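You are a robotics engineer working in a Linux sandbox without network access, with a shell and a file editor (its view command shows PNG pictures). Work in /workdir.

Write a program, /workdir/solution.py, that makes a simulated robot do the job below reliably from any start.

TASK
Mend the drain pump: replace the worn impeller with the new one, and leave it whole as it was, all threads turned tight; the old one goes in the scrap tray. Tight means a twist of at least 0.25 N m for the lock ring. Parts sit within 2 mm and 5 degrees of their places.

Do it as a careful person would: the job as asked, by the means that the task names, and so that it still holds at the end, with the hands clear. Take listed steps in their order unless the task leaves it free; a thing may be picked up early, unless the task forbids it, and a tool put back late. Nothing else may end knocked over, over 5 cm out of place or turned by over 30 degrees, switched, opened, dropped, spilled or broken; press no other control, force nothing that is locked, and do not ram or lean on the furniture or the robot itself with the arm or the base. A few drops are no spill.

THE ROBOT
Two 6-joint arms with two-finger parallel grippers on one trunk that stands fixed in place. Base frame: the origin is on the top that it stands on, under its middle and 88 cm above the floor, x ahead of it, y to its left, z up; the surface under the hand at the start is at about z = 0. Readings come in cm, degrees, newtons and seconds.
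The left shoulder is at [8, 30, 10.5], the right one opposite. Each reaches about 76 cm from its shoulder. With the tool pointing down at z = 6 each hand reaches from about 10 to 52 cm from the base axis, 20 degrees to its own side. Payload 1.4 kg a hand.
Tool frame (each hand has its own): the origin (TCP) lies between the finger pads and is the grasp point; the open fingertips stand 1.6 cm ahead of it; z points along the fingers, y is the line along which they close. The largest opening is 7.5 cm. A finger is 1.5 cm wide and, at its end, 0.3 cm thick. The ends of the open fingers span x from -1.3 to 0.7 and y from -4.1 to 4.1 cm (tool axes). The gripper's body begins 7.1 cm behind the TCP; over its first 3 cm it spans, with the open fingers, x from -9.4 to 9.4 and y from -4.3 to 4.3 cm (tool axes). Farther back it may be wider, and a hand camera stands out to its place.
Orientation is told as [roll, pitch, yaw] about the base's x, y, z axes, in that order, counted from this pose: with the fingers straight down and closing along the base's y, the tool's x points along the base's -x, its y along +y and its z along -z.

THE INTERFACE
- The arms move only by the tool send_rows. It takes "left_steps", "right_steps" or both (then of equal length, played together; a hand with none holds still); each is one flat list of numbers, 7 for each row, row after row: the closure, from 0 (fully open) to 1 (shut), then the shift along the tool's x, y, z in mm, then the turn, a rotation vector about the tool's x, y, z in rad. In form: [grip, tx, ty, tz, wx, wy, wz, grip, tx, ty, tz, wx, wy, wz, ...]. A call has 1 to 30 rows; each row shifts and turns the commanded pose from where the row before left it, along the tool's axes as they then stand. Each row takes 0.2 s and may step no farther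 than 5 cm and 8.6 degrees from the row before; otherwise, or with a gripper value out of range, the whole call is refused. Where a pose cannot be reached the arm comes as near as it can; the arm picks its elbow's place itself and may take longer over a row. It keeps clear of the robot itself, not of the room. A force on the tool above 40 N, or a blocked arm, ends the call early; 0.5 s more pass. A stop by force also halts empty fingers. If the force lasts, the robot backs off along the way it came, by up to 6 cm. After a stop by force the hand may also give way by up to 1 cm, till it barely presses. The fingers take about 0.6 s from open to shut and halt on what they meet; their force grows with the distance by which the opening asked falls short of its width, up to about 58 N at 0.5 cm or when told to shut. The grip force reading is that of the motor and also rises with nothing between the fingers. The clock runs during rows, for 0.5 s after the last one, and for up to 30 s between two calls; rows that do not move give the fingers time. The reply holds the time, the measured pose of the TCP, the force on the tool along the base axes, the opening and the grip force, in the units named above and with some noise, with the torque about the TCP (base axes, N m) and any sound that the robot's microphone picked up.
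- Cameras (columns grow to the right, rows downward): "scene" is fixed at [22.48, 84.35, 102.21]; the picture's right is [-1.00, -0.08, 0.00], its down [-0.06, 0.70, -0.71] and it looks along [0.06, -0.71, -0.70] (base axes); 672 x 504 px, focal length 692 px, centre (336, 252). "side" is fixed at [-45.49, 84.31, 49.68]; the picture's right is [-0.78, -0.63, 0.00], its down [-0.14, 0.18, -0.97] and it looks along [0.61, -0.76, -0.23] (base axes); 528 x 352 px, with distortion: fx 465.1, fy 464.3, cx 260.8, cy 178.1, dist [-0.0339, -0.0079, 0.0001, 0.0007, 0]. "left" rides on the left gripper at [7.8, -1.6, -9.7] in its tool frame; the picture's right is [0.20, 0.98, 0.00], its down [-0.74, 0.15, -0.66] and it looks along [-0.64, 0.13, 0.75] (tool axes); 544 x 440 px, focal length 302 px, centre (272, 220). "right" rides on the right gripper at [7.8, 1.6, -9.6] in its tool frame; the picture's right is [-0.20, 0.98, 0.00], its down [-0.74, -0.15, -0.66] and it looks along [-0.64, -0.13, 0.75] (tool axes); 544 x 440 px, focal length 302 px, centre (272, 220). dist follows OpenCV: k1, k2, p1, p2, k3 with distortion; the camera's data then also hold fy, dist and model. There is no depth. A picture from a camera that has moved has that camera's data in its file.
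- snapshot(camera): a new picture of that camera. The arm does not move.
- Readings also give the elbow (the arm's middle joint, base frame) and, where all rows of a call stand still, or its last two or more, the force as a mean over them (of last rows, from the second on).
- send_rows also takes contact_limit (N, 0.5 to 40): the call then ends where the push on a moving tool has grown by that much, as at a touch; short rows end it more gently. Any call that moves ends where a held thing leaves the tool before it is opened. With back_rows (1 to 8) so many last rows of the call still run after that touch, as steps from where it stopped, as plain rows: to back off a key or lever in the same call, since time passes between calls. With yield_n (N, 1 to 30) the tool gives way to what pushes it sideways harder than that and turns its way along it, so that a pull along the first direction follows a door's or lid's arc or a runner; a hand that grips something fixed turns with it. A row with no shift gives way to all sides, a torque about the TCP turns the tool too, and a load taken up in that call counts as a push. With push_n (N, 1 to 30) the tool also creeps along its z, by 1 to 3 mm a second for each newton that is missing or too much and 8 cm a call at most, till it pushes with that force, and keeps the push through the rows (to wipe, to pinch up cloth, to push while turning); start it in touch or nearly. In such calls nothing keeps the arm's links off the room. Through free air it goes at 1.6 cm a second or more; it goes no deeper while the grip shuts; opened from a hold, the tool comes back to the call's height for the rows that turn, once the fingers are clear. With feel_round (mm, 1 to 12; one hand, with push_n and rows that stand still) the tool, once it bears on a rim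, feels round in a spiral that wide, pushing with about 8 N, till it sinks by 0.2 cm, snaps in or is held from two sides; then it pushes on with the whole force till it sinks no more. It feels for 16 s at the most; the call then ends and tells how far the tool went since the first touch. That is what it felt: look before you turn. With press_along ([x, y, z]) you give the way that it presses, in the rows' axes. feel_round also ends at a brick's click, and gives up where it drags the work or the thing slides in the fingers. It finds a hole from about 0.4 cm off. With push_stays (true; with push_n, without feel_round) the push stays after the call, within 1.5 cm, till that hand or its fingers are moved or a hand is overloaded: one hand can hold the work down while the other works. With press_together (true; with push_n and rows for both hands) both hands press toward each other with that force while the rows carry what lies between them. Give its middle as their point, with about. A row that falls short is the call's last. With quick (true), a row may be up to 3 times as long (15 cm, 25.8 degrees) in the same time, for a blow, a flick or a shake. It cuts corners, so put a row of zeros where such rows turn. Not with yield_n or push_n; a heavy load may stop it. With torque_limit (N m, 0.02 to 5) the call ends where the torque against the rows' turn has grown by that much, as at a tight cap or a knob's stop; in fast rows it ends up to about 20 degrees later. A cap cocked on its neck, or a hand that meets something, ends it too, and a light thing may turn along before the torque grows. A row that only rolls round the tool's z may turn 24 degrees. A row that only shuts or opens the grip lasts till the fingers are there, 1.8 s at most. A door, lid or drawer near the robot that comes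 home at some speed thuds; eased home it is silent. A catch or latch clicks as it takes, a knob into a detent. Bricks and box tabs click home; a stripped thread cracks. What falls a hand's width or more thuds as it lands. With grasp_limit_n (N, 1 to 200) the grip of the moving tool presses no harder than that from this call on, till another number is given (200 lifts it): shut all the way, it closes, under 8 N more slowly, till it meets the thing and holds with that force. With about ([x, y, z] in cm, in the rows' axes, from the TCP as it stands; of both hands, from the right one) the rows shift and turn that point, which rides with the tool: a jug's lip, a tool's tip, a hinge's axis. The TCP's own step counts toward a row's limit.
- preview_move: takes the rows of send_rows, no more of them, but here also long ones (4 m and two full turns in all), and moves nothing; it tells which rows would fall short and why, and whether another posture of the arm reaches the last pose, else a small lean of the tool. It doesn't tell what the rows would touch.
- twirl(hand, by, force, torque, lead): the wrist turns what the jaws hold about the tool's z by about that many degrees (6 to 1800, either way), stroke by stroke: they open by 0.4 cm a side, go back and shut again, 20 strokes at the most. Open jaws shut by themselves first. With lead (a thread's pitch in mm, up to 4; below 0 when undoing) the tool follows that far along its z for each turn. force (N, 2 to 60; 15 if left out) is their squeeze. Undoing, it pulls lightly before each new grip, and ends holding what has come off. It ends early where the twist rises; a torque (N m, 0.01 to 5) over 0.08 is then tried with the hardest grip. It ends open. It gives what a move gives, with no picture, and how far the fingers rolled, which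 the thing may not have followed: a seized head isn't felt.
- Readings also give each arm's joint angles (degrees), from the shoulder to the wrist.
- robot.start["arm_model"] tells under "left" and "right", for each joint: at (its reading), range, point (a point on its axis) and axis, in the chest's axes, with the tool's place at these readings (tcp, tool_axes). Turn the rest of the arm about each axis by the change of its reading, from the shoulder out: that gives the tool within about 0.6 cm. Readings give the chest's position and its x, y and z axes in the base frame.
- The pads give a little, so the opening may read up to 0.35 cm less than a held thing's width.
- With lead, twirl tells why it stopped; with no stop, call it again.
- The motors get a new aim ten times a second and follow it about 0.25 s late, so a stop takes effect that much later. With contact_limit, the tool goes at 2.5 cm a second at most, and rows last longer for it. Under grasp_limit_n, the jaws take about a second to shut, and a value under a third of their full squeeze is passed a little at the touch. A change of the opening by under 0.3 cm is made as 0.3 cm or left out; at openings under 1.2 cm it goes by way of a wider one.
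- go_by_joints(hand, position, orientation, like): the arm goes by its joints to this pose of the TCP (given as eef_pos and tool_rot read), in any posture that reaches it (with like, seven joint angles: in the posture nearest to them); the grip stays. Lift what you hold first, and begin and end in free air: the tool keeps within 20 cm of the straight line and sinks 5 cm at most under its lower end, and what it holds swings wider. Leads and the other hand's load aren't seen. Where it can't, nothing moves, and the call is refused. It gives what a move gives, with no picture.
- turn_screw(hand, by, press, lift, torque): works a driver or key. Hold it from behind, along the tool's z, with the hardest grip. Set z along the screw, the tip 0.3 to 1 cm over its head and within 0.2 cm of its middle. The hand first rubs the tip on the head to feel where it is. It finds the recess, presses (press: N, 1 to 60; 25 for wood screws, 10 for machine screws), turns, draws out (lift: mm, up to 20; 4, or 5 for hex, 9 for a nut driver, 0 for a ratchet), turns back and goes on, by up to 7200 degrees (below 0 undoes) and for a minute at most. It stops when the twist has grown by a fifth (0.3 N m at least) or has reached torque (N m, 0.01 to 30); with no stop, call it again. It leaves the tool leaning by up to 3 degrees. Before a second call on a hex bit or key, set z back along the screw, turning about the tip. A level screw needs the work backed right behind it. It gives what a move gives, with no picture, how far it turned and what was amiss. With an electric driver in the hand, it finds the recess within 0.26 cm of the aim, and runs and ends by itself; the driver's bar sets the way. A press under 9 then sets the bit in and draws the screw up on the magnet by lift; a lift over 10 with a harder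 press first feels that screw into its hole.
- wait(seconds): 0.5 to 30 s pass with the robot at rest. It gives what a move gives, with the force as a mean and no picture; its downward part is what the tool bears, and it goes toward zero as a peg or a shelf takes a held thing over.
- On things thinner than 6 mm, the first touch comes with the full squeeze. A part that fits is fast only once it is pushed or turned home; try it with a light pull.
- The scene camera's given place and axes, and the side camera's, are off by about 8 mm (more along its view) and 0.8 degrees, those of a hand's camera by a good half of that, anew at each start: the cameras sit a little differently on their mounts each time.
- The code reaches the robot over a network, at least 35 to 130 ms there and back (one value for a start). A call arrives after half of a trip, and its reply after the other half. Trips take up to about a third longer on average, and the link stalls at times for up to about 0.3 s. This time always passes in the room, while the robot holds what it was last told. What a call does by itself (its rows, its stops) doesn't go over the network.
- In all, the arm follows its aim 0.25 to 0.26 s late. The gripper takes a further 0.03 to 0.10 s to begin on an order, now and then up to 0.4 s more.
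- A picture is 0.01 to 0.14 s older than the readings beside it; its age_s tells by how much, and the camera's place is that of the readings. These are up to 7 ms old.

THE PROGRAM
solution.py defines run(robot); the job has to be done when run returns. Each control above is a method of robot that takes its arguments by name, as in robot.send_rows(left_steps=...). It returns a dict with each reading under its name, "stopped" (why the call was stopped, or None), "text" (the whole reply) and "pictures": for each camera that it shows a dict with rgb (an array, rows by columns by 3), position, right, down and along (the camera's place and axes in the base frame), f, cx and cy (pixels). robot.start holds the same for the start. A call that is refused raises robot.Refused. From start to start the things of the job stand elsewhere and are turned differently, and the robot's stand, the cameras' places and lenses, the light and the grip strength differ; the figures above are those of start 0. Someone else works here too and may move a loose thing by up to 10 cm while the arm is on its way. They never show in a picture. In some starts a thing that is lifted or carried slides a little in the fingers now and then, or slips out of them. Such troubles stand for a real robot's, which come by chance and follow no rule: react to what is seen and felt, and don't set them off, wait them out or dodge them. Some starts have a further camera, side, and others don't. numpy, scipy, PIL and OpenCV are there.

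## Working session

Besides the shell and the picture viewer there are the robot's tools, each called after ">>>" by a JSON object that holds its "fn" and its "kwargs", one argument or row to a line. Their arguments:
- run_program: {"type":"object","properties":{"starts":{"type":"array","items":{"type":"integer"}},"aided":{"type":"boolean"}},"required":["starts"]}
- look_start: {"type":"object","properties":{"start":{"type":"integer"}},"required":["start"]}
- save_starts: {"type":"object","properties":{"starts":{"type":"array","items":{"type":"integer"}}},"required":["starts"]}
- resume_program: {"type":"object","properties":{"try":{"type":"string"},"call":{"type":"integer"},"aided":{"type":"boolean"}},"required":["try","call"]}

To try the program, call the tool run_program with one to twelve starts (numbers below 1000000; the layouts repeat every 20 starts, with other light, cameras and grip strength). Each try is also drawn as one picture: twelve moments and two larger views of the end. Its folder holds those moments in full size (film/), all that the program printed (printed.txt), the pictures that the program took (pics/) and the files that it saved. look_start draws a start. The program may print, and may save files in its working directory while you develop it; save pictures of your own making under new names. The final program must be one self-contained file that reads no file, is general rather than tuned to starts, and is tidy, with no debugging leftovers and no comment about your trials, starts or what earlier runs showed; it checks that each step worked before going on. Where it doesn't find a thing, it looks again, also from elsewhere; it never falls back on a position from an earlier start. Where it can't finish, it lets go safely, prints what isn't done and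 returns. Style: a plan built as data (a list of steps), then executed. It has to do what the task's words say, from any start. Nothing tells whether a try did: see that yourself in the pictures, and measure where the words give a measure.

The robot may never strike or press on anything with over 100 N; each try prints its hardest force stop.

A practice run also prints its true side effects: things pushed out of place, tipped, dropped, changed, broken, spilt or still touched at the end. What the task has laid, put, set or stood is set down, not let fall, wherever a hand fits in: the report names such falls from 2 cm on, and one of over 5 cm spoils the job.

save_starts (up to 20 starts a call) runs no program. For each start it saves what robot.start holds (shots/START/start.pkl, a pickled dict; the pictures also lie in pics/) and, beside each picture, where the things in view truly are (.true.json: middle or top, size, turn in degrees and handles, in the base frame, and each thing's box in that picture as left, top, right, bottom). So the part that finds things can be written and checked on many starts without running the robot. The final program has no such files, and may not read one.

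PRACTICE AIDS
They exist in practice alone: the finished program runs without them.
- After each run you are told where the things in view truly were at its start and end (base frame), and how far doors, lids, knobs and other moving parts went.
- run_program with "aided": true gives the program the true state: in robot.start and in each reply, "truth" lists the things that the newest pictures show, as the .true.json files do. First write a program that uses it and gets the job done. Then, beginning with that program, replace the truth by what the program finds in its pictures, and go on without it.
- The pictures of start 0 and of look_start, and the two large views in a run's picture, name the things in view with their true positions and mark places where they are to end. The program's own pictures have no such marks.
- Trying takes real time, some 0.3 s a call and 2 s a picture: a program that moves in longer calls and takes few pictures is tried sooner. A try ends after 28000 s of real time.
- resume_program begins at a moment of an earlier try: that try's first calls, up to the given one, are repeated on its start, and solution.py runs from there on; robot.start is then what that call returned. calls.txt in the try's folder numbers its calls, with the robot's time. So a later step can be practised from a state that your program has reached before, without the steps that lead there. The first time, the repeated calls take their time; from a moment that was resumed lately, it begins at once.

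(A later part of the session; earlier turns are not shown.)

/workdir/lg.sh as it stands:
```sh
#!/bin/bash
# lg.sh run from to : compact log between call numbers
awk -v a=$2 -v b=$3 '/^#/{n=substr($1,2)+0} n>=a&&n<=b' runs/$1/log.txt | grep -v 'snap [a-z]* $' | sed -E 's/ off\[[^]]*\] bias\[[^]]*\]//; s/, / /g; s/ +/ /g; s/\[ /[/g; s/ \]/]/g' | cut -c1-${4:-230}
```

>>> {"fn": "run_program", "kwargs": {
  "starts": [22062,27067,4043,7047,9050,33072,34073,35074,36075,37076],
  "aided": true
}}

```text
start 22062: the program ran to its end; ended at 557 s after 357 calls; force stops 0; side effects: none; picture: runs/046_start22062/film.png
truly, at the start (base frame, cm): coin trap middle [32.0, -5.0, 11.6], turned -90.0 degrees; inlet cover middle [32.0, -5.0, 13.0], turned -90.0 degrees; new impeller middle [33.3, 7.9, 2.7], turned -94.0 degrees; lock ring middle [32.0, -5.0, 11.0], turned -90.0 degrees; scrap top [39.0, -25.0, 1.3], turned -90.0 degrees; scrap tray middle [39.0, -25.0, 2.0], turned -90.0 degrees; wringer crank middle [34.5, 47.0, 14.5], turned to 0.0 degrees (shut 0.0, open 360.0); scrubbing brush middle [55.0, -35.0, 2.0], turned -165.0 degrees; wringer top roller middle [33.0, 47.0, 19.9], turned to -0.0 degrees (shut 0.0, open 360.0); crank washer crank middle [25.0, -41.0, 21.9], turned to -0.0 degrees (shut 0.0, open 360.0); drain pump middle [32.0, -5.0, 5.9], turned -90.0 degrees; pump board middle [33.0, -5.0, 1.0], turned -90.0 degrees; soap bar middle [58.0, -49.0, 1.7], turned -110.0 degrees; pump leaflet middle [57.0, -5.0, 14.3], turned -90.0 degrees; crank washer middle [25.0, -62.2, 12.0], turned 90.0 degrees
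truly, at the end (base frame, cm): coin trap middle [32.0, -5.0, 11.6], turned -91.0 degrees; inlet cover middle [32.1, -5.0, 13.0], turned -94.0 degrees; new impeller middle [32.0, -4.9, 10.3], turned -108.0 degrees; lock ring middle [32.0, -4.9, 11.0], turned -63.0 degrees; worn impeller middle [39.1, -25.3, 3.1], turned -126.0 degrees; scrap top [39.0, -25.0, 1.3], turned -90.0 degrees; crank washer crank middle [25.0, -41.0, 21.9], turned to -0.0 degrees (shut 0.0, open 360.0); wringer top roller middle [33.0, 47.0, 19.9], turned to -0.0 degrees (shut 0.0, open 360.0); wringer crank middle [34.5, 47.0, 14.5], turned to 0.0 degrees (shut 0.0, open 360.0); scrap tray middle [39.0, -25.0, 2.0], turned -90.0 degrees; drain pump middle [32.0, -4.9, 5.9], turned -91.0 degrees; pump board middle [33.0, -5.0, 1.0], turned -90.0 degrees; scrubbing brush middle [55.0, -35.0, 2.0], turned -165.0 degrees; pump leaflet middle [57.0, -5.0, 14.3], turned -90.0 degrees; crank washer middle [25.0, -62.2, 12.0], turned 90.0 degrees; soap bar middle [58.0, -49.0, 1.7], turned -110.0 degrees
truly, parts that move: wringer crank turns from 0 (shut) to 360 (open) degrees: 0 at the start, 0 to 0 on the way, 0 at the end; wringer top roller turns from 0 (shut) to 360 (open) degrees: -0 at the start, -0 to -0 on the way, -0 at the end; crank washer crank turns from 0 (shut) to 360 (open) degrees: -0 at the start, -0 to -0 on the way, -0 at the end
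done 357 705s

start 27067: the program ran to its end; ended at 649 s after 421 calls; force stops 0; side effects: none; picture: runs/046_start27067/film.png
truly, at the start (base frame, cm): coin trap middle [32.0, -5.0, 11.6], turned -90.0 degrees; inlet cover middle [32.0, -5.0, 13.0], turned -90.0 degrees; new impeller middle [33.0, 18.1, 2.7], turned 30.0 degrees; lock ring middle [32.0, -5.0, 11.0], turned -90.0 degrees; scrap top [39.0, -25.0, 1.3], turned -90.0 degrees; scrap tray middle [39.0, -25.0, 2.0], turned -90.0 degrees; wringer crank middle [34.5, 47.0, 14.5], turned to 0.0 degrees (shut 0.0, open 360.0); scrubbing brush middle [55.0, -35.0, 2.0], turned -165.0 degrees; wringer top roller middle [33.0, 47.0, 19.9], turned to -0.0 degrees (shut 0.0, open 360.0); crank washer crank middle [25.0, -41.0, 21.9], turned to -0.0 degrees (shut 0.0, open 360.0); drain pump middle [32.0, -5.0, 5.9], turned -90.0 degrees; pump leaflet middle [56.9, -7.0, 14.3], turned -90.0 degrees; pump board middle [33.0, -5.0, 1.0], turned -90.0 degrees; soap bar middle [58.0, -49.0, 1.7], turned -110.0 degrees; crank washer middle [25.0, -62.2, 12.0], turned 90.0 degrees
truly, at the end (base frame, cm): coin trap middle [32.1, -4.9, 11.6], turned -94.0 degrees; inlet cover middle [32.0, -5.0, 13.0], turned -81.0 degrees; new impeller middle [32.0, -5.0, 10.3], turned -30.0 degrees; lock ring middle [32.0, -5.0, 11.0], turned -62.0 degrees; worn impeller middle [39.1, -25.3, 3.1], turned -126.0 degrees; scrap top [39.0, -25.0, 1.3], turned -90.0 degrees; crank washer crank middle [25.0, -41.0, 21.9], turned to -0.0 degrees (shut 0.0, open 360.0); wringer top roller middle [33.0, 47.0, 19.9], turned to -0.0 degrees (shut 0.0, open 360.0); wringer crank middle [34.5, 47.0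, 14.5], turned to 0.0 degrees (shut 0.0, open 360.0); scrap tray middle [39.0, -25.0, 2.0], turned -90.0 degrees; drain pump middle [32.0, -5.0, 5.9], turned -91.0 degrees; pump board middle [33.0, -5.0, 1.0], turned -90.0 degrees; scrubbing brush middle [55.0, -35.0, 2.0], turned -165.0 degrees; pump leaflet middle [56.9, -7.0, 14.3], turned -90.0 degrees; crank washer middle [25.0, -62.2, 12.0], turned 90.0 degrees; soap bar middle [58.0, -49.0, 1.7], turned -110.0 degrees
truly, parts that move: wringer crank turns from 0 (shut) to 360 (open) degrees: 0 at the start, 0 to 0 on the way, 0 at the end; wringer top roller turns from 0 (shut) to 360 (open) degrees: -0 at the start, -0 to -0 on the way, -0 at the end; crank washer crank turns from 0 (shut) to 360 (open) degrees: -0 at the start, -0 to -0 on the way, -0 at the end
done 421 947s

start 4043: the program ran to its end; ended at 672 s after 422 calls; force stops 0; side effects: none; picture: runs/046_start4043/film.png
truly, at the start (base frame, cm): coin trap middle [32.0, -5.0, 11.6], turned -90.0 degrees; inlet cover middle [32.0, -5.0, 13.0], turned -90.0 degrees; new impeller middle [30.3, 11.4, 2.7], turned -39.0 degrees; lock ring middle [32.0, -5.0, 11.0], turned -90.0 degrees; scrap top [39.0, -25.0, 1.3], turned -90.0 degrees; scrap tray middle [39.0, -25.0, 2.0], turned -90.0 degrees; wringer crank middle [34.5, 47.0, 14.5], turned to 0.0 degrees (shut 0.0, open 360.0); scrubbing brush middle [55.0, -35.0, 2.0], turned -165.0 degrees; crank washer crank middle [25.0, -41.0, 21.9], turned to -0.0 degrees (shut 0.0, open 360.0); drain pump middle [32.0, -5.0, 5.9], turned -90.0 degrees; pump board middle [33.0, -5.0, 1.0], turned -90.0 degrees; soap bar middle [58.0, -49.0, 1.7], turned -110.0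 degrees; pump leaflet middle [57.0, -5.0, 14.3], turned -90.0 degrees; crank washer middle [25.0, -62.2, 12.0], turned 90.0 degrees
truly, at the end (base frame, cm): coin trap middle [32.0, -4.9, 11.6], turned -91.0 degrees; inlet cover middle [32.0, -4.9, 13.0], turned -93.0 degrees; new impeller middle [32.0, -4.9, 10.3], turned -59.0 degrees; lock ring middle [32.0, -4.9, 11.0], turned -72.0 degrees; worn impeller middle [39.0, -25.2, 3.1], turned -138.0 degrees; scrap top [39.0, -25.0, 1.3], turned -90.0 degrees; crank washer crank middle [25.0, -41.0, 21.9], turned to -0.0 degrees (shut 0.0, open 360.0); wringer top roller middle [33.0, 47.0, 19.9], turned to -0.0 degrees (shut 0.0, open 360.0); wringer crank middle [34.5, 47.0, 14.5], turned to 0.0 degrees (shut 0.0, open 360.0); scrap tray middle [39.0, -25.0, 2.0], turned -90.0 degrees; drain pump middle [32.0, -4.9, 5.9], turned -91.0 degrees; pump board middle [33.0, -5.0, 1.0], turned -90.0 degrees; scrubbing brush middle [55.0, -35.0, 2.0], turned -165.0 degrees; pump leaflet middle [57.0, -5.0, 14.3], turned -90.0 degrees; crank washer middle [25.0, -62.2, 12.0], turned 90.0 degrees; soap bar middle [58.0, -49.0, 1.7], turned -110.0 degrees
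truly, parts that move: wringer crank turns from 0 (shut) to 360 (open) degrees: 0 at the start, 0 to 0 on the way, 0 at the end; crank washer crank turns from 0 (shut) to 360 (open) degrees: -0 at the start, -0 to -0 on the way, -0 at the end; wringer top roller turns from 0 (shut) to 360 (open) degrees: -0 at the start, -0 to -0 on the way, -0 at the end
153   the worn impeller slipped from the fingers
done 422 834s

start 7047: the program ran to its end; ended at 563 s after 358 calls; force stops 0; side effects: none; picture: runs/046_start7047/film.png
truly, at the start (base frame, cm): coin trap middle [32.0, -5.0, 11.6], turned -90.0 degrees; inlet cover middle [32.0, -5.0, 13.0], turned -90.0 degrees; new impeller middle [33.0, 18.1, 2.7], turned 30.0 degrees; lock ring middle [32.0, -5.0, 11.0], turned -90.0 degrees; scrap top [39.0, -25.0, 1.3], turned -90.0 degrees; scrap tray middle [39.0, -25.0, 2.0], turned -90.0 degrees; wringer crank middle [34.5, 47.0, 14.5], turned to 0.0 degrees (shut 0.0, open 360.0); scrubbing brush middle [55.0, -35.0, 2.0], turned -165.0 degrees; wringer top roller middle [33.0, 47.0, 19.9], turned to -0.0 degrees (shut 0.0, open 360.0); crank washer crank middle [25.0, -41.0, 21.9], turned to -0.0 degrees (shut 0.0, open 360.0); island cupboard drawer middle [46.2, 27.0, -14.3], slid to 0.0 (shut 0.0, open 42.0); drain pump middle [32.0, -5.0, 5.9], turned -90.0 degrees; pump leaflet middle [56.9, -7.0, 14.3], turned -90.0 degrees; pump board middle [33.0, -5.0, 1.0], turned -90.0 degrees; soap bar middle [58.0, -49.0, 1.7], turned -110.0 degrees; crank washer middle [25.0, -62.2, 12.0], turned 90.0 degrees
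truly, at the end (base frame, cm): coin trap middle [32.0, -4.9, 11.6], turned -90.0 degrees; inlet cover middle [32.0, -5.0, 13.0], turned -92.0 degrees; new impeller middle [32.0, -5.0, 10.3], turned -29.0 degrees; lock ring middle [32.0, -5.0, 11.0], turned -63.0 degrees; worn impeller middle [39.1, -25.3, 3.1], turned -125.0 degrees; scrap top [39.0, -25.0, 1.3], turned -90.0 degrees; crank washer crank middle [25.0, -41.0, 21.9], turned to -0.0 degrees (shut 0.0, open 360.0); wringer top roller middle [33.0, 47.0, 19.9], turned to -0.0 degrees (shut 0.0, open 360.0); wringer crank middle [34.5, 47.0, 14.5], turned to 0.0 degrees (shut 0.0, open 360.0); scrap tray middle [39.0, -25.0, 2.0], turned -90.0 degrees; drain pump middle [32.0, -5.0, 5.9], turned -90.0 degrees; pump board middle [33.0, -5.0, 1.0], turned -90.0 degrees; scrubbing brush middle [55.0, -35.0, 2.0], turned -165.0 degrees; pump leaflet middle [56.9, -7.0, 14.3], turned -90.0 degrees; crank washer middle [25.0, -62.2, 12.0], turned 90.0 degrees; island cupboard drawer middle [46.2, 27.0, -14.3], slid to 0.0 (shut 0.0, open 42.0)
truly, parts that move: wringer crank turns from 0 (shut) to 360 (open) degrees: 0 at the start, 0 to 0 on the way, 0 at the end; wringer top roller turns from 0 (shut) to 360 (open) degrees: -0 at the start, -0 to -0 on the way, -0 at the end; crank washer crank turns from 0 (shut) to 360 (open) degrees: -0 at the start, -0 to -0 on the way, -0 at the end; island cupboard drawer slides from 0 (shut) to 420 (open) mm: 0 at the start, 0 to 0 on the way, 0 at the end; crank washer paddle turns from 0 (shut) to 360 (open) degrees: -0 at the start, -0 to -0 on the way, -0 at the end
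done 358 699s

start 9050: the program ran to its end; ended at 553 s after 347 calls; force stops 0; side effects: none; picture: runs/046_start9050/film.png
truly, at the start (base frame, cm): inlet cover middle [32.0, -5.0, 13.0], turned -90.0 degrees; new impeller middle [28.5, 7.7, 2.7], turned 100.0 degrees; lock ring middle [32.0, -5.0, 11.0], turned -90.0 degrees; scrap top [39.0, -25.0, 1.3], turned -90.0 degrees; scrap tray middle [39.0, -25.0, 2.0], turned -90.0 degrees; wringer crank middle [34.5, 47.0, 14.5], turned to 0.0 degrees (shut 0.0, open 360.0); scrubbing brush middle [55.0, -35.0, 2.0], turned -165.0 degrees; wringer top roller middle [33.0, 47.0, 19.9], turned to -0.0 degrees (shut 0.0, open 360.0); crank washer crank middle [25.0, -41.0, 21.9], turned to -0.0 degrees (shut 0.0, open 360.0); drain pump middle [32.0, -5.0, 5.9], turned -90.0 degrees; pump board middle [33.0, -5.0, 1.0], turned -90.0 degrees; soap bar middle [58.0, -49.0, 1.7], turned -110.0 degrees; pump leaflet middle [59.5, -6.1, 14.3], turned -91.0 degrees; crank washer middle [25.0, -62.2, 12.0], turned 90.0 degrees
truly, at the end (base frame, cm): coin trap middle [31.9, -5.0, 11.6], turned -90.0 degrees; inlet cover middle [31.9, -4.9, 13.0], turned -153.0 degrees; new impeller middle [32.0, -5.0, 10.3], turned 120.0 degrees; lock ring middle [32.0, -5.0, 11.0], turned -68.0 degrees; worn impeller middle [39.0, -25.2, 3.1], turned -125.0 degrees; scrap top [39.0, -25.0, 1.3], turned -90.0 degrees; crank washer crank middle [25.0, -41.0, 21.9], turned to -0.0 degrees (shut 0.0, open 360.0); wringer top roller middle [33.0, 47.0, 19.9], turned to -0.0 degrees (shut 0.0, open 360.0); wringer crank middle [34.5, 47.0, 14.5], turned to 0.0 degrees (shut 0.0, open 360.0); scrap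 tray middle [39.0, -25.0, 2.0], turned -90.0 degrees; drain pump middle [32.0, -5.0, 5.9], turned -91.0 degrees; pump board middle [33.0, -5.0, 1.0], turned -90.0 degrees; scrubbing brush middle [55.0, -35.0, 2.0], turned -165.0 degrees; crank washer middle [25.0, -62.2, 12.0], turned 90.0 degrees; pump leaflet middle [59.5, -6.1, 14.3], turned -91.0 degrees; soap bar middle [58.0, -49.0, 1.7], turned -110.0 degrees
truly, parts that move: wringer crank turns from 0 (shut) to 360 (open) degrees: 0 at the start, 0 to 0 on the way, 0 at the end; wringer top roller turns from 0 (shut) to 360 (open) degrees: -0 at the start, -0 to -0 on the way, -0 at the end; crank washer crank turns from 0 (shut) to 360 (open) degrees: -0 at the start, -0 to -0 on the way, -0 at the end
done 347 664s

start 33072: the program ran to its end; ended at 561 s after 354 calls; force stops 0; side effects: none; picture: runs/046_start33072/film.png
truly, at the start (base frame, cm): coin trap middle [32.0, -5.0, 11.6], turned -90.0 degrees; inlet cover middle [32.0, -5.0, 13.0], turned -90.0 degrees; new impeller middle [32.2, 9.6, 2.7], turned -112.0 degrees; lock ring middle [32.0, -5.0, 11.0], turned -90.0 degrees; scrap top [39.0, -25.0, 1.3], turned -90.0 degrees; scrap tray middle [39.0, -25.0, 2.0], turned -90.0 degrees; wringer crank middle [34.5, 47.0, 14.5], turned to 0.0 degrees (shut 0.0, open 360.0); scrubbing brush middle [55.0, -35.0, 2.0], turned -165.0 degrees; wringer top roller middle [33.0, 47.0, 19.9], turned to -0.0 degrees (shut 0.0, open 360.0); crank washer crank middle [25.0, -41.0, 21.9], turned to -0.0 degrees (shut 0.0, open 360.0); drain pump middle [32.0, -5.0, 5.9], turned -90.0 degrees; pump board middle [33.0, -5.0, 1.0], turned -90.0 degrees; soap bar middle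 [58.0, -49.0, 1.7], turned -110.0 degrees; pump leaflet middle [60.1, -5.9, 14.3], turned -89.0 degrees; crank washer middle [25.0, -62.2, 12.0], turned 90.0 degrees; crank washer paddle middle [25.0, -63.0, 5.2], turned to -0.0 degrees (shut 0.0, open 360.0)
truly, at the end (base frame, cm): coin trap middle [31.9, -4.9, 11.6], turned -91.0 degrees; inlet cover middle [31.9, -4.9, 13.0], turned -64.0 degrees; new impeller middle [31.9, -5.0, 10.3], turned -127.0 degrees; lock ring middle [31.9, -5.0, 11.0], turned -57.0 degrees; worn impeller middle [39.0, -25.3, 3.1], turned -124.0 degrees; scrap top [39.0, -25.0, 1.3], turned -90.0 degrees; crank washer crank middle [25.0, -41.0, 21.9], turned to -0.0 degrees (shut 0.0, open 360.0); wringer top roller middle [33.0, 47.0, 19.9], turned to -0.0 degrees (shut 0.0, open 360.0); wringer crank middle [34.5, 47.0, 14.5], turned to 0.0 degrees (shut 0.0, open 360.0); scrap tray middle [39.0, -25.0, 2.0], turned -90.0 degrees; drain pump middle [31.9, -5.0, 5.9], turned -90.0 degrees; pump board middle [33.0, -5.0, 1.0], turned -90.0 degrees; scrubbing brush middle [55.0, -35.0, 2.0], turned -165.0 degrees; crank washer middle [25.0, -62.2, 12.0], turned 90.0 degrees; pump leaflet middle [60.1, -5.9, 14.3], turned -89.0 degrees; crank washer paddle middle [25.0, -63.0, 5.2], turned to -0.0 degrees (shut 0.0, open 360.0)
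truly, parts that move: wringer crank turns from 0 (shut) to 360 (open) degrees: 0 at the start, 0 to 0 on the way, 0 at the end; wringer top roller turns from 0 (shut) to 360 (open) degrees: -0 at the start, -0 to -0 on the way, -0 at the end; crank washer crank turns from 0 (shut) to 360 (open) degrees: -0 at the start, -0 to -0 on the way, -0 at the end; crank washer paddle turns from 0 (shut) to 360 (open) degrees: -0 at the start, -0 to -0 on the way, -0 at the end
done 354 698s

start 34073: the program ran to its end; ended at 576 s after 364 calls; force stops 0; side effects: none; picture: runs/046_start34073/film.png
truly, at the start (base frame, cm): inlet cover middle [32.0, -5.0, 13.0], turned -90.0 degrees; new impeller middle [28.9, 12.3, 2.7], turned 143.0 degrees; lock ring middle [32.0, -5.0, 11.0], turned -90.0 degrees; scrap top [39.0, -25.0, 1.3], turned -90.0 degrees; scrap tray middle [39.0, -25.0, 2.0], turned -90.0 degrees; wringer crank middle [34.5, 47.0, 14.5], turned to 0.0 degrees (shut 0.0, open 360.0); scrubbing brush middle [55.0, -35.0, 2.0], turned -165.0 degrees; wringer top roller middle [33.0, 47.0, 19.9], turned to -0.0 degrees (shut 0.0, open 360.0); crank washer crank middle [25.0, -41.0, 21.9], turned to -0.0 degrees (shut 0.0, open 360.0); drain pump middle [32.0, -5.0, 5.9], turned -90.0 degrees; pump board middle [33.0, -5.0, 1.0], turned -90.0 degrees; soap bar middle [58.0, -49.0, 1.7], turned -110.0 degrees; pump leaflet middle [58.3, -6.3, 14.3], turned -93.0 degrees; drawer unit top drawer middle [46.2, -47.0, -14.3], slid to 0.0 (shut 0.0, open 42.0); crank washer middle [25.0, -62.2, 12.0], turned 90.0 degrees
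truly, at the end (base frame, cm): inlet cover middle [32.0, -5.0, 13.0], turned -93.0 degrees; new impeller middle [32.0, -5.0, 10.3], turned 127.0 degrees; lock ring middle [32.0, -5.0, 11.0], turned -63.0 degrees; worn impeller middle [39.1, -25.2, 3.1], turned -125.0 degrees; scrap top [39.0, -25.0, 1.3], turned -90.0 degrees; crank washer crank middle [25.0, -41.0, 21.9], turned to -0.0 degrees (shut 0.0, open 360.0); wringer top roller middle [33.0, 47.0, 19.9], turned to -0.0 degrees (shut 0.0, open 360.0); wringer crank middle [34.5, 47.0, 14.5], turned to 0.0 degrees (shut 0.0, open 360.0); scrap tray middle [39.0, -25.0, 2.0], turned -90.0 degrees; drain pump middle [32.0, -5.0, 5.9], turned -90.0 degrees; pump board middle [33.0, -5.0, 1.0], turned -90.0 degrees; scrubbing brush middle [55.0, -35.0, 2.0], turned -165.0 degrees; crank washer middle [25.0, -62.2, 12.0], turned 90.0 degrees; pump leaflet middle [58.3, -6.3, 14.3], turned -93.0 degrees
truly, parts that move: wringer crank turns from 0 (shut) to 360 (open) degrees: 0 at the start, 0 to 0 on the way, 0 at the end; wringer top roller turns from 0 (shut) to 360 (open) degrees: -0 at the start, -0 to -0 on the way, -0 at the end; crank washer crank turns from 0 (shut) to 360 (open) degrees: -0 at the start, -0 to -0 on the way, -0 at the end; drawer unit top drawer slides from 0 (shut) to 420 (open) mm: 0 at the start, 0 to 0 on the way, 0 at the end
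190   the new impeller does not go home
done 364 710s

start 35074: the program ran to its end; ended at 551 s after 354 calls; force stops 0; side effects: none; picture: runs/046_start35074/film.png
truly, at the start (base frame, cm): inlet cover middle [32.0, -5.0, 13.0], turned -90.0 degrees; new impeller middle [33.1, 19.3, 2.7], turned -179.0 degrees; lock ring middle [32.0, -5.0, 11.0], turned -90.0 degrees; scrap top [39.0, -25.0, 1.3], turned -90.0 degrees; scrap tray middle [39.0, -25.0, 2.0], turned -90.0 degrees; wringer crank middle [34.5, 47.0, 14.5], turned to 0.0 degrees (shut 0.0, open 360.0); scrubbing brush middle [55.0, -35.0, 2.0], turned -165.0 degrees; wringer top roller middle [33.0, 47.0, 19.9], turned to -0.0 degrees (shut 0.0, open 360.0); crank washer crank middle [25.0, -41.0, 21.9], turned to -0.0 degrees (shut 0.0, open 360.0); drain pump middle [32.0, -5.0, 5.9], turned -90.0 degrees; pump board middle [33.0, -5.0, 1.0], turned -90.0 degrees; soap bar middle [58.0, -49.0, 1.7], turned -110.0 degrees; pump leaflet middle [57.0, -5.0, 14.3], turned -90.0 degrees; crank washer middle [25.0, -62.2, 12.0], turned 90.0 degrees
truly, at the end (base frame, cm): inlet cover middle [32.0, -4.9, 13.0], turned -93.0 degrees; new impeller middle [32.0, -4.9, 10.3], turned 117.0 degrees; lock ring middle [32.0, -4.9, 11.0], turned -56.0 degrees; worn impeller middle [38.9, -25.1, 3.1], turned -124.0 degrees; scrap top [39.0, -25.0, 1.3], turned -90.0 degrees; crank washer crank middle [25.0, -41.0, 21.9], turned to -0.0 degrees (shut 0.0, open 360.0); wringer top roller middle [33.0, 47.0, 19.9], turned to -0.0 degrees (shut 0.0, open 360.0); wringer crank middle [34.5, 47.0, 14.5], turned to 0.0 degrees (shut 0.0, open 360.0); scrap tray middle [39.0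, -25.0, 2.0], turned -90.0 degrees; drain pump middle [32.0, -4.9, 5.9], turned -91.0 degrees; pump board middle [33.0, -5.0, 1.0], turned -90.0 degrees; scrubbing brush middle [55.0, -35.0, 2.0], turned -165.0 degrees; pump leaflet middle [57.0, -5.0, 14.3], turned -90.0 degrees; crank washer middle [25.0, -62.2, 12.0], turned 90.0 degrees; soap bar middle [58.0, -49.0, 1.7], turned -110.0 degrees
truly, parts that move: wringer crank turns from 0 (shut) to 360 (open) degrees: 0 at the start, 0 to 0 on the way, 0 at the end; wringer top roller turns from 0 (shut) to 360 (open) degrees: -0 at the start, -0 to -0 on the way, -0 at the end; crank washer crank turns from 0 (shut) to 360 (open) degrees: -0 at the start, -0 to -0 on the way, -0 at the end
done 354 661s

start 36075: the program ran to its end; ended at 608 s after 388 calls; force stops 0; side effects: none; picture: runs/046_start36075/film.png
truly, at the start (base frame, cm): inlet cover middle [32.0, -5.0, 13.0], turned -90.0 degrees; new impeller middle [33.8, 17.7, 2.7], turned 36.0 degrees; lock ring middle [32.0, -5.0, 11.0], turned -90.0 degrees; scrap top [39.0, -25.0, 1.3], turned -90.0 degrees; scrap tray middle [39.0, -25.0, 2.0], turned -90.0 degrees; wringer crank middle [34.5, 47.0, 14.5], turned to 0.0 degrees (shut 0.0, open 360.0); scrubbing brush middle [55.0, -35.0, 2.0], turned -165.0 degrees; wringer top roller middle [33.0, 47.0, 19.9], turned to -0.0 degrees (shut 0.0, open 360.0); crank washer crank middle [25.0, -41.0, 21.9], turned to -0.0 degrees (shut 0.0, open 360.0); island cupboard drawer middle [46.2, 27.0, -14.3], slid to 0.0 (shut 0.0, open 42.0); drain pump middle [32.0, -5.0, 5.9], turned -90.0 degrees; pump board middle [33.0, -5.0, 1.0], turned -90.0 degrees; soap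 bar middle [58.0, -49.0, 1.7], turned -110.0 degrees; pump leaflet middle [59.7, -7.5, 14.3], turned -88.0 degrees; crank washer middle [25.0, -62.2, 12.0], turned 90.0 degrees
truly, at the end (base frame, cm): inlet cover middle [32.0, -4.9, 13.0], turned -93.0 degrees; new impeller middle [32.0, -5.0, 10.3], turned -22.0 degrees; lock ring middle [32.0, -5.0, 11.0], turned -69.0 degrees; worn impeller middle [38.9, -25.3, 3.1], turned -126.0 degrees; scrap top [39.0, -25.0, 1.3], turned -90.0 degrees; crank washer crank middle [25.0, -41.0, 21.9], turned to -0.0 degrees (shut 0.0, open 360.0); wringer top roller middle [33.0, 47.0, 19.9], turned to -0.0 degrees (shut 0.0, open 360.0); wringer crank middle [34.5, 47.0, 14.5], turned to 0.0 degrees (shut 0.0, open 360.0); scrap tray middle [39.0, -25.0, 2.0], turned -90.0 degrees; drain pump middle [32.0, -5.0, 5.9], turned -90.0 degrees; pump board middle [33.0, -5.0, 1.0], turned -90.0 degrees; scrubbing brush middle [55.0, -35.0, 2.0], turned -165.0 degrees; crank washer middle [25.0, -62.2, 12.0], turned 90.0 degrees; pump leaflet middle [59.7, -7.5, 14.3], turned -88.0 degrees; island cupboard drawer middle [46.2, 27.0, -14.3], slid to 0.0 (shut 0.0, open 42.0); soap bar middle [58.0, -49.0, 1.7], turned -110.0 degrees
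truly, parts that move: wringer crank turns from 0 (shut) to 360 (open) degrees: 0 at the start, 0 to 0 on the way, 0 at the end; wringer top roller turns from 0 (shut) to 360 (open) degrees: -0 at the start, -0 to -0 on the way, -0 at the end; crank washer crank turns from 0 (shut) to 360 (open) degrees: -0 at the start, -0 to -0 on the way, -0 at the end; island cupboard drawer slides from 0 (shut) to 420 (open) mm: 0 at the start, 0 to 0 on the way, 0 at the end
done 388 838s

start 37076: the program ran to its end; ended at 592 s after 363 calls; force stops 0; side effects: none; picture: runs/046_start37076/film.png
truly, at the start (base frame, cm): coin trap middle [32.0, -5.0, 11.6], turned -90.0 degrees; inlet cover middle [32.0, -5.0, 13.0], turned -90.0 degrees; new impeller middle [34.6, 13.4, 2.7], turned 41.0 degrees; lock ring middle [32.0, -5.0, 11.0], turned -90.0 degrees; scrap top [39.0, -25.0, 1.3], turned -90.0 degrees; scrap tray middle [39.0, -25.0, 2.0], turned -90.0 degrees; wringer crank middle [34.5, 47.0, 14.5], turned to 0.0 degrees (shut 0.0, open 360.0); scrubbing brush middle [55.0, -35.0, 2.0], turned -165.0 degrees; wringer top roller middle [33.0, 47.0, 19.9], turned to -0.0 degrees (shut 0.0, open 360.0); crank washer crank middle [25.0, -41.0, 21.9], turned to -0.0 degrees (shut 0.0, open 360.0); drain pump middle [32.0, -5.0, 5.9], turned -90.0 degrees; pump board middle [33.0, -5.0, 1.0], turned -90.0 degrees; soap bar middle [58.0, -49.0, 1.7], turned -110.0 degrees; pump leaflet middle [58.1, -5.5, 14.3], turned -90.0 degrees; crank washer middle [25.0, -62.2, 12.0], turned 90.0 degrees
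truly, at the end (base frame, cm): coin trap middle [31.9, -4.9, 11.6], turned -92.0 degrees; inlet cover middle [31.9, -4.9, 13.0], turned -94.0 degrees; new impeller middle [32.0, -5.0, 10.3], turned 18.0 degrees; lock ring middle [32.0, -5.0, 11.0], turned -60.0 degrees; worn impeller middle [39.1, -25.3, 3.1], turned -125.0 degrees; scrap top [39.0, -25.0, 1.3], turned -90.0 degrees; crank washer crank middle [25.0, -41.0, 21.9], turned to -0.0 degrees (shut 0.0, open 360.0); wringer top roller middle [33.0, 47.0, 19.9], turned to -0.0 degrees (shut 0.0, open 360.0); wringer crank middle [34.5, 47.0, 14.5], turned to 0.0 degrees (shut 0.0, open 360.0); scrap tray middle [39.0, -25.0, 2.0], turned -90.0 degrees; drain pump middle [32.0, -5.0, 5.9], turned -91.0 degrees; pump board middle [33.0, -5.0, 1.0], turned -90.0 degrees; scrubbing brush middle [55.0, -35.0, 2.0], turned -165.0 degrees; pump leaflet middle [58.1, -5.5, 14.3], turned -90.0 degrees; crank washer middle [25.0, -62.2, 12.0], turned 90.0 degrees
truly, parts that move: wringer crank turns from 0 (shut) to 360 (open) degrees: 0 at the start, 0 to 0 on the way, 0 at the end; wringer top roller turns from 0 (shut) to 360 (open) degrees: -0 at the start, -0 to -0 on the way, -0 at the end; crank washer crank turns from 0 (shut) to 360 (open) degrees: -0 at the start, -0 to -0 on the way, -0 at the end
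done 363 706s
```

```bash
cd /workdir; python t31.py R 046 | cut -c1-130; ./lg.sh 046_start4043 140 215 190 | grep -v -E 'File|\^|snap (left|right)$|sight_pump' | head -70
```

```text
046_start22062  aligned [ 0.02 -0.07] [ 0.2 -0.1] down [ 0.   0.  11.6  0. ] C [ 0.1  0.  13.   0. ] est z 10.64 [1.7, 2.5, 2.0]
046_start27067  aligned [0.05 0.01] [ 0.  -0.2] down [ 0.   0.  11.6  0. ] C [ 0.1 -0.1 13.   0. ] est z 10.56 [5.2, 3.3, 3.1]
046_start33072  aligned [ 0.07 -0.01] [0.  0.1] down [ 0.   0.  11.6  0. ] C [-0.1  0.  13.   0. ] est z 10.63 [2.7, 1.6, 2.1]
046_start34073  aligned [0.07 0.03] [0.1 0.1] down [ 0.   0.  11.6  0. ] C [ 0.  0. 13.  0.] est z 10.63 [3.1, 3.3, 3.5]
046_start35074  aligned [-0.   -0.06] [-0.1  0. ] down [ 0.   0.  11.6  0. ] C [ 0.  0. 13.  0.] est z 10.62 [4.8, 1.9, 2.8]
046_start36075  aligned [ 0.04 -0.04] [-0.1 -0.1] down [ 0.   0.  11.6  0. ] C [ 0.   0.1 13.   0. ] est z 10.61 [3.0, 1.6, 1.3]
046_start37076  aligned [-0.04 -0.03] [-0.1  0. ] down [ 0.   0.  11.6  0. ] C [ 0.  0. 13.  0.] est z 10.65 [3.4, 0.6, 3.1]
046_start4043   aligned [0.01 0.04] [-0.2 -0.1] down [ 0.1  0.  11.7  3. ] C [ 0.  0. 13.  0.] est z 10.54 [3.9, 3.0, 1.6]
046_start7047   aligned [ 0.06 -0.  ] [ 0.1 -0.1] down [ 0.   0.  11.6  0. ] C [ 0.1  0.  13.   0. ] est z 10.60 [2.6, 2.6, 1.2]
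046_start9050   aligned [-0.04  0.06] [-0.2  0. ] down [ 0.   0.  11.7  3. ] C [-0.1  0.  13.   0. ] est z 10.63 [1.9, 1.1, 1.6]
 sight_loose coin trap [29.77 -29.39 0.58] ax[1.3 -0.] sup84 sh0.94
== 8 put the worn impeller in the scrap tray 266s [0.12 -0.19 -0.17 -0.2 0.09 -0.12 0.29 1.11 0.97 0.87 0.58 0.83]
#141 t240 r survey/travel/go n12 p[28.27 -23.63 19.96] F[1.8 -0.1 1.6] T[0.03 0.0 -0.01] g7.5/0.1 
 sight_tray True [38.49 -25.97 0.02] ax[0.8 -0.] sup101 sh0.83
 scrap_share 0.006
#143 t245 r lift_off/travel/go n13 p[31.81 -5.61 16.39] F[1.5 1.4 1.3] T[-0.03 0.0 -0.07] g2.19/0.0 
#145 t246 r lift_off/close_on/go n5 p[31.73 -5.66 13.72] F[2.7 2.5 2.6] T[-0.06 0.02 0.04] g2.19/0.1 
#147 t248 r lift_off/close_on/go n4 p[31.79 -5.61 12.49] F[4.2 2.4 1.7] T[-0.03 0.0 0.01] g2.19/0.1 
#149 t249 r lift_off/close_on/go n3 p[31.82 -5.53 11.9] F[4.2 2.4 1.6] T[-0.07 0.02 0.02] g2.19/0.0 
#151 t250 r lift_off/close_on/relax n1 p[31.86 -5.56 11.85] F[-0.5 1.3 0.8] T[0.0 0.02 0.01] g2.19/0.1 
#152 t252 r grip n3 p[31.83 -5.52 11.86] F[0.4 0.3 -1.3] T[0.01 0.03 -0.02] g1.21/26.9 
#153 t254 r lift_off/bring/go n9 p[32.01 -5.33 14.29] F[0.4 -0.7 -2.0] T[0.04 -0.05 0.0] g0.0/0.0 W[32.0 -5.0 10.4]y-99t0 heard: pop | stopped in row 9 : the held thing left the tool; RESET
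!! the worn impeller slipped from the fingers
#154 t258 r survey/travel/go n14 p[27.74 -23.79 19.81] F[1.6 1.8 1.6] T[-0.03 -0.07 -0.02] g7.5/0.1 
 sight_tray True [38.43 -26.26 0.03] ax[0.8 -0.] sup97 sh0.81
 scrap_share 0.004
#156 t261 r survey/travel/go n10 p[24.2 -17.26 19.18] F[0.0 -0.7 -0.7] T[0.0 0.04 -0.06] g7.5/0.1 
 sight_loose worn impeller None sup41 sh0.79
#158 t264 r survey/travel/go n11 p[17.01 -11.16 19.51] F[-0.6 -1.5 -1.6] T[-0.05 0.04 -0.03] g7.5/0.1 
 sight_loose worn impeller None sup11 sh0.29
#160 t268 r survey/travel/go n15 p[28.02 -23.93 19.32] F[-1.3 0.6 -1.2] T[-0.03 0.04 0.03] g7.5/0.0 
 sight_loose worn impeller None sup38 sh0.79
#162 t270 r survey/travel/go n9 p[25.36 -18.65 15.61] F[0.4 -0.7 2.4] T[-0.01 0.07 0.0] g7.5/0.0 
 sight_loose worn impeller None sup38 sh0.81
#164 t273 r survey/travel/go n12 p[15.17 -10.37 15.84] F[0.6 0.0 1.6] T[-0.07 0.01 0.0] g7.5/0.1 
 sight_loose worn impeller None sup8 sh0.40
#166 t277 r withdraw/travel/go n16 p[26.06 -24.91 19.76] F[-2.6 0.6 -1.3] T[-0.04 0.06 -0.05] g7.5/0.0 
#167 t280 l survey/travel/go n12 p[24.41 18.2 19.33] F[-1.4 1.8 -1.9] T[0.06 0.04 -0.02] g7.5/0.0 
 sight_loose worn impeller None sup7 sh0.70
#169 t283 l survey/travel/go n10 p[17.69 12.55 19.32] F[-0.5 1.5 -2.8] T[-0.03 0.03 -0.04] g7.5/0.1 
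 sight_loose worn impeller None sup11 sh0.29
#171 t287 l survey/travel/go n14 p[27.67 25.37 19.44] F[-2.4 -0.1 -1.8] T[0.03 0.03 -0.02] g7.5/0.0 
 sight_loose worn impeller None sup14 sh0.30
#173 t289 l survey/travel/go n9 p[25.72 20.39 15.55] F[-0.4 0.1 0.9] T[-0.01 0.02 -0.01] g7.5/0.0 
 sight_loose worn impeller None sup15 sh0.28
#175 t293 l survey/travel/go n13 p[16.32 11.62 15.55] F[0.0 -0.9 1.7] T[0.0 0.03 -0.01] g7.5/0.1 
 sight_loose worn impeller None sup8 sh0.21
#177 t297 l withdraw/travel/go n18 p[26.4 30.4 19.48] F[-1.9 -0.4 -2.9] T[0.09 0.01 -0.01] g7.5/0.0 
#178 t301 r find/travel/go n14 p[31.71 -5.59 16.61] F[3.3 2.9 2.2] T[-0.05 0.05 -0.01] g7.5/0.0 
 sight_seated [-0. 0. 8.54] ax[-0.4 0.3] sup21 sh1.00
#180 t303 r lift_off/travel/go n6 p[31.66 -5.78 16.26] F[1.5 0.5 -0.2] T[0.0 0.05 -0.05] g2.48/0.0 
#182 t305 r lift_off/close_on/go n5 p[31.84 -5.65 13.86] F[3.4 2.9 1.8] T[-0.02 0.05 0.07] g2.19/0.2 
#184 t306 r lift_off/close_on/go n4 p[31.83 -5.58 12.55] F[2.9 3.1 1.9] T[-0.04 0.02 0.04] g2.19/0.1 
#186 t307 r lift_off/close_on/go n3 p[31.76 -5.56 11.98] F[3.8 3.4 0.7] T[-0.01 0.04 0.02] g2.19/0.1 
#188 t308 r lift_off/close_on/relax n1 p[31.75 -5.54 11.95] F[0.8 -0.6 -0.4] T[0.02 0.02 0.01] g2.19/0.2 
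#189 t310 r grip n3 p[31.75 -5.54 11.95] F[-0.7 -0.1 -0.2] T[-0.04 -0.02 -0.03] g1.21/28.9 
#190 t312 r lift_off/bring/go n9 p[31.82 -5.5 15.73] F[-2.8 -3.4 -2.5] T[0.02 -0.03 0.04] g1.21/28.4 W[32.0 -4.9 14.2]y-100t0 
#191 snap right W[32.0 -5.0 14.2]y-100t0
 sight_load sup52 sh0.84 grasp[0.44 -0.01 3.49] pitch-10.0 at[0.04 0.05 12.34] ax[-0.1 -0.1]
#192 t316 r carry_over/travel/go n17 p[38.92 -25.92 8.27] F[0.4 0.5 1.9] T[-0.01 0.05 -0.04] g1.17/26.8 W[39.1 -25.8 6.8]y-139t0 
 sight_load sup52 sh0.85 grasp[0.45 -0.01 3.55] pitch-9.9 at[6.72 -20.95 4.82] ax[0.1 0.4]
 sight_loose new impeller None sup11 sh0.31
 sight_loose lock ring None sup2 sh0.02
 sight_loose inlet cover None sup13 sh0.14
 sight_loose coin trap None sup0 sh0.00
 sight_tray True [38.36 -25.66 0.58] ax[1.7 0.2] sup173 sh0.77
#194 t319 r set_down/bring/go n8 p[38.75 -25.1 4.88] F[1.2 -0.1 2.1] T[-0.05 0.02 0.01] g1.17/27.0 W[39.0 -25.2 3.4]y-138t0 
#195 t321 r set_down/bring/go n5 p[38.76 -25.19 4.54] F[-0.2 -0.2 4.8] T[-0.12 0.07 -0.04] g1.17/26.2 W[38.9 -25.2 3.1]y-138t0 
#196 t322 r set_down/bring/go n5 p[38.75 -25.11 4.54] F[0.2 0.8 8.7] T[-0.16 0.05 -0.04] g1.17/27.0 
#197 t323 r set_down/let_go/relax n1 p[38.76 -25.1 4.59] F[0.9 0.8 2.3] T[-0.05 -0.06 -0.01] g1.17/26.8 
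#198 t324 r grip n3 p[38.79 -25.1 4.62] F[-0.6 -0.3 0.2] T[-0.03 0.0 0.03] g2.28/0.0 W[39.0 -25.2 3.1]y-138t0 
#199 t326 r set_down/let_go/go n5 p[38.86 -25.07 8.28] F[-0.5 -0.5 -2.1] T[-0.02 -0.05 0.01] g2.28/0.0 
 sight_loose worn impeller [38.53 -25.7 0.91] ax[0.8 0.9] sup56 sh0.75
== 9 fit the new impeller 337s [0.13 -0.18 -0.05 -0.14 -0.12 0.09 0.33 1.08 0.99 0.88 0.47 0.79]
 best_grasp left swing0 tilt17
#201 t330 r withdraw/travel/go n14 p[25.91 -25.0 19.82] F[1.9 -0.6 1.1] T[-0.01 -0.05 0.07] g2.28/0.0 
#202 t334 l pick_up/travel/go n16 p[29.98 12.46 9.01] F[0.6 -0.5 1.6] T[0.05 -0.01 0.06] g3.89/0.1 
 sight_loose new impeller [30.03 10.71 0.73] ax[0.5 0.8] sup63 sh0.81
#204 t335 l pick_up/close_on/go n6 p[30.53 12.41 5.91] F[0.1 -1.1 1.6] T[0.03 0.02 0.05] g3.89/0.1 
 sight_loose new impeller [29.96 10.94 0.99] ax[0.6 -0.3] sup67 sh0.72
```

```bash
cd /workdir; ./lg.sh 046_start34073 176 204 190 | grep -v -E 'File|\^|snap (left|right)$|sight_pump'; for r in runs/046*; do echo $r $(ls $r | grep '^ck' | sed -E 's/ck[0-9]+_([0-9]+).pkl/\1/' | tr '\n' ' '); done
```

```text
#176 t283 l grip n3 p[28.72 12.37 4.5] F[-0.4 -0.1 0.3] T[-0.02 0.01 0.0] g1.16/28.1 N[28.9 12.2 2.7]y142t0 
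#177 t284 l pick_up/bring/go n2 p[28.84 12.28 5.31] F[-0.3 -1.0 -1.4] T[-0.03 -0.03 0.04] g1.16/28.4 N[29.0 12.2 3.5]y142t0 
#178 t288 l lower_onto_pump/travel/go n17 p[31.49 -4.97 16.18] F[-3.1 3.5 -2.4] T[-0.04 -0.05 0.07] g1.16/27.9 N[31.7 -5.4 14.2]y127t1 
 sight_load sup46 sh0.77 grasp[0.74 -0.02 3.57] pitch-15.1 at[-0.32 -0.37 12.44] ax[-0.2 -0.4]
#180 t289 l lower_onto_pump/bring/go n4 p[31.83 -4.52 15.55] F[1.7 -4.3 1.8] T[0.05 0.04 0.05] g1.16/27.7 N[31.8 -5.1 13.5]y127t1 
 sight_load sup51 sh0.85 grasp[0.76 -0.03 3.52] pitch-15.4 at[-0.26 -0.06 11.77] ax[0.5 -0.8]
#182 t291 l lower_onto_pump/bring/go n4 p[32.01 -4.45 15.19] F[3.0 -5.1 2.3] T[-0.01 -0.01 0.04] g1.16/28.2 N[31.9 -5.0 13.1]y127t0 
 sight_load sup49 sh0.83 grasp[0.76 -0.03 3.51] pitch-15.2 at[-0.07 -0.04 11.38] ax[0.1 -0.2]
#184 t292 l lower_onto_pump/bring/go n4 p[32.12 -4.34 15.01] F[3.6 -4.4 1.6] T[0.05 0.01 0.08] g1.16/27.8 N[32.1 -4.9 13.0]y127t0 
 sight_load sup47 sh0.80 grasp[0.76 -0.03 3.51] pitch-15.0 at[0.04 0.08 11.25] ax[-0.1 -0.1]
#186 t294 l lower_onto_pump/bring/go n4 p[32.0 -4.45 14.92] F[-1.0 0.6 -0.4] T[0.01 0.01 0.02] g1.16/28.4 N[32.0 -4.9 13.0]y127t0 
 sight_load sup48 sh0.81 grasp[0.75 -0.02 3.51] pitch-15.0 at[0.01 0.05 11.23] ax[-0.1 0.]
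#188 t297 l lower_onto_pump/bring/go n16 p[31.75 -4.28 13.7] F[1.8 -2.6 6.7] T[0.09 0.01 -0.02] g1.16/27.9 N[31.9 -4.7 11.7]y127t1 
#190 t300 l lower_onto_pump/bring/go n7 p[31.95 -4.54 16.15] F[-2.9 4.1 -2.7] T[-0.05 -0.02 0.0] g1.16/27.9 N[32.1 -5.0 14.2]y127t0 
!! the new impeller does not go home
#191 t301 l lower_onto_pump/travel/go n6 p[32.02 -4.51 16.65] F[-3.2 4.6 -3.8] T[-0.06 -0.09 -0.05] g1.16/27.7 N[32.1 -5.0 14.7]y127t0 
 sight_load sup41 sh0.70 grasp[0.72 -0.01 3.6] pitch-14.9 at[0.13 -0.09 12.92] ax[-0.3 -0.]
#193 t303 l lower_onto_pump/bring/go n4 p[31.9 -4.33 15.7] F[1.5 -3.7 1.4] T[0.05 0.0 0.04] g1.16/28.5 N[31.8 -4.9 13.6]y127t1 
 sight_load sup49 sh0.83 grasp[0.75 -0.01 3.52] pitch-15.3 at[-0.19 0.15 11.9] ax[0.7 -0.7]
#195 t304 l lower_onto_pump/bring/go n4 p[31.99 -4.34 15.36] F[2.9 -3.4 1.9] T[-0.03 0.03 0.0] g1.16/28.0 N[31.9 -4.9 13.3]y127t0 
 sight_load sup48 sh0.81 grasp[0.75 -0.02 3.53] pitch-15.4 at[-0.13 0.06 11.55] ax[0.2 -0.]
#197 t306 l lower_onto_pump/bring/go n4 p[32.06 -4.44 14.89] F[0.6 -1.8 1.4] T[0.04 0.09 0.0] g1.16/28.3 N[32.0 -5.0 12.9]y127t0 
 sight_load sup50 sh0.85 grasp[0.75 -0.02 3.53] pitch-15.5 at[-0.04 -0.04 11.15] ax[0.4 -0.1]
#199 t309 l lower_onto_pump/bring/go n15 p[32.04 -4.5 12.42] F[3.1 -4.5 2.6] T[0.06 0.03 -0.07] g1.16/27.7 N[32.0 -5.0 10.4]y127t1 
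#201 t311 l grip n3 p[32.05 -4.5 12.42] F[1.1 -2.2 1.1] T[0.04 0.01 -0.03] g1.13/53.8 
#202 t312 l lower_onto_pump/press_home/bear_down n5 p[32.0 -4.47 12.22] F[-2.2 2.2 7.0] T[-0.03 -0.02 -0.03] g1.13/52.7 N[32.0 -5.0 10.4]y127t0 
#203 t314 l lower_onto_pump/press_home/bear_down n4 p[31.98 -4.48 12.13] F[-1.8 -0.3 12.9] T[-0.05 -0.03 -0.1] g1.13/52.8 N[32.0 -5.0 10.3]y127t0 
#204 t315 l lower_onto_pump/press_home/bear_down n4 p[32.0 -4.43 11.98] F[-0.8 1.4 16.7] T[0.1 0.07 0.04] g1.13/52.4 heard: snap
runs/046_start22062 0 3 5 9 11 76 97 118 141 168 199 227 252 278 354 356
runs/046_start27067 0 3 5 9 11 76 97 118 139 163 194 222 249 279 418 420
runs/046_start33072 0 3 5 9 11 76 97 118 140 164 195 221 246 278 351 353
runs/046_start34073 0 3 5 9 11 76 97 118 139 165 209 235 260 286 361 363
runs/046_start35074 0 3 5 9 11 76 98 119 140 163 193 219 246 278 351 353
runs/046_start36075 0 3 5 9 11 76 98 119 141 164 195 221 248 276 385 387
runs/046_start37076 0 3 5 9 11 76 97 119 140 165 200 226 257 285 360 362
runs/046_start4043 0 3 5 9 11 76 97 118 140 200 230 258 283 309 419 421
runs/046_start7047 0 3 5 9 11 76 98 120 141 164 199 227 252 280 355 357
runs/046_start9050 0 3 5 9 11 76 97 118 139 162 193 219 244 270 344 346
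```

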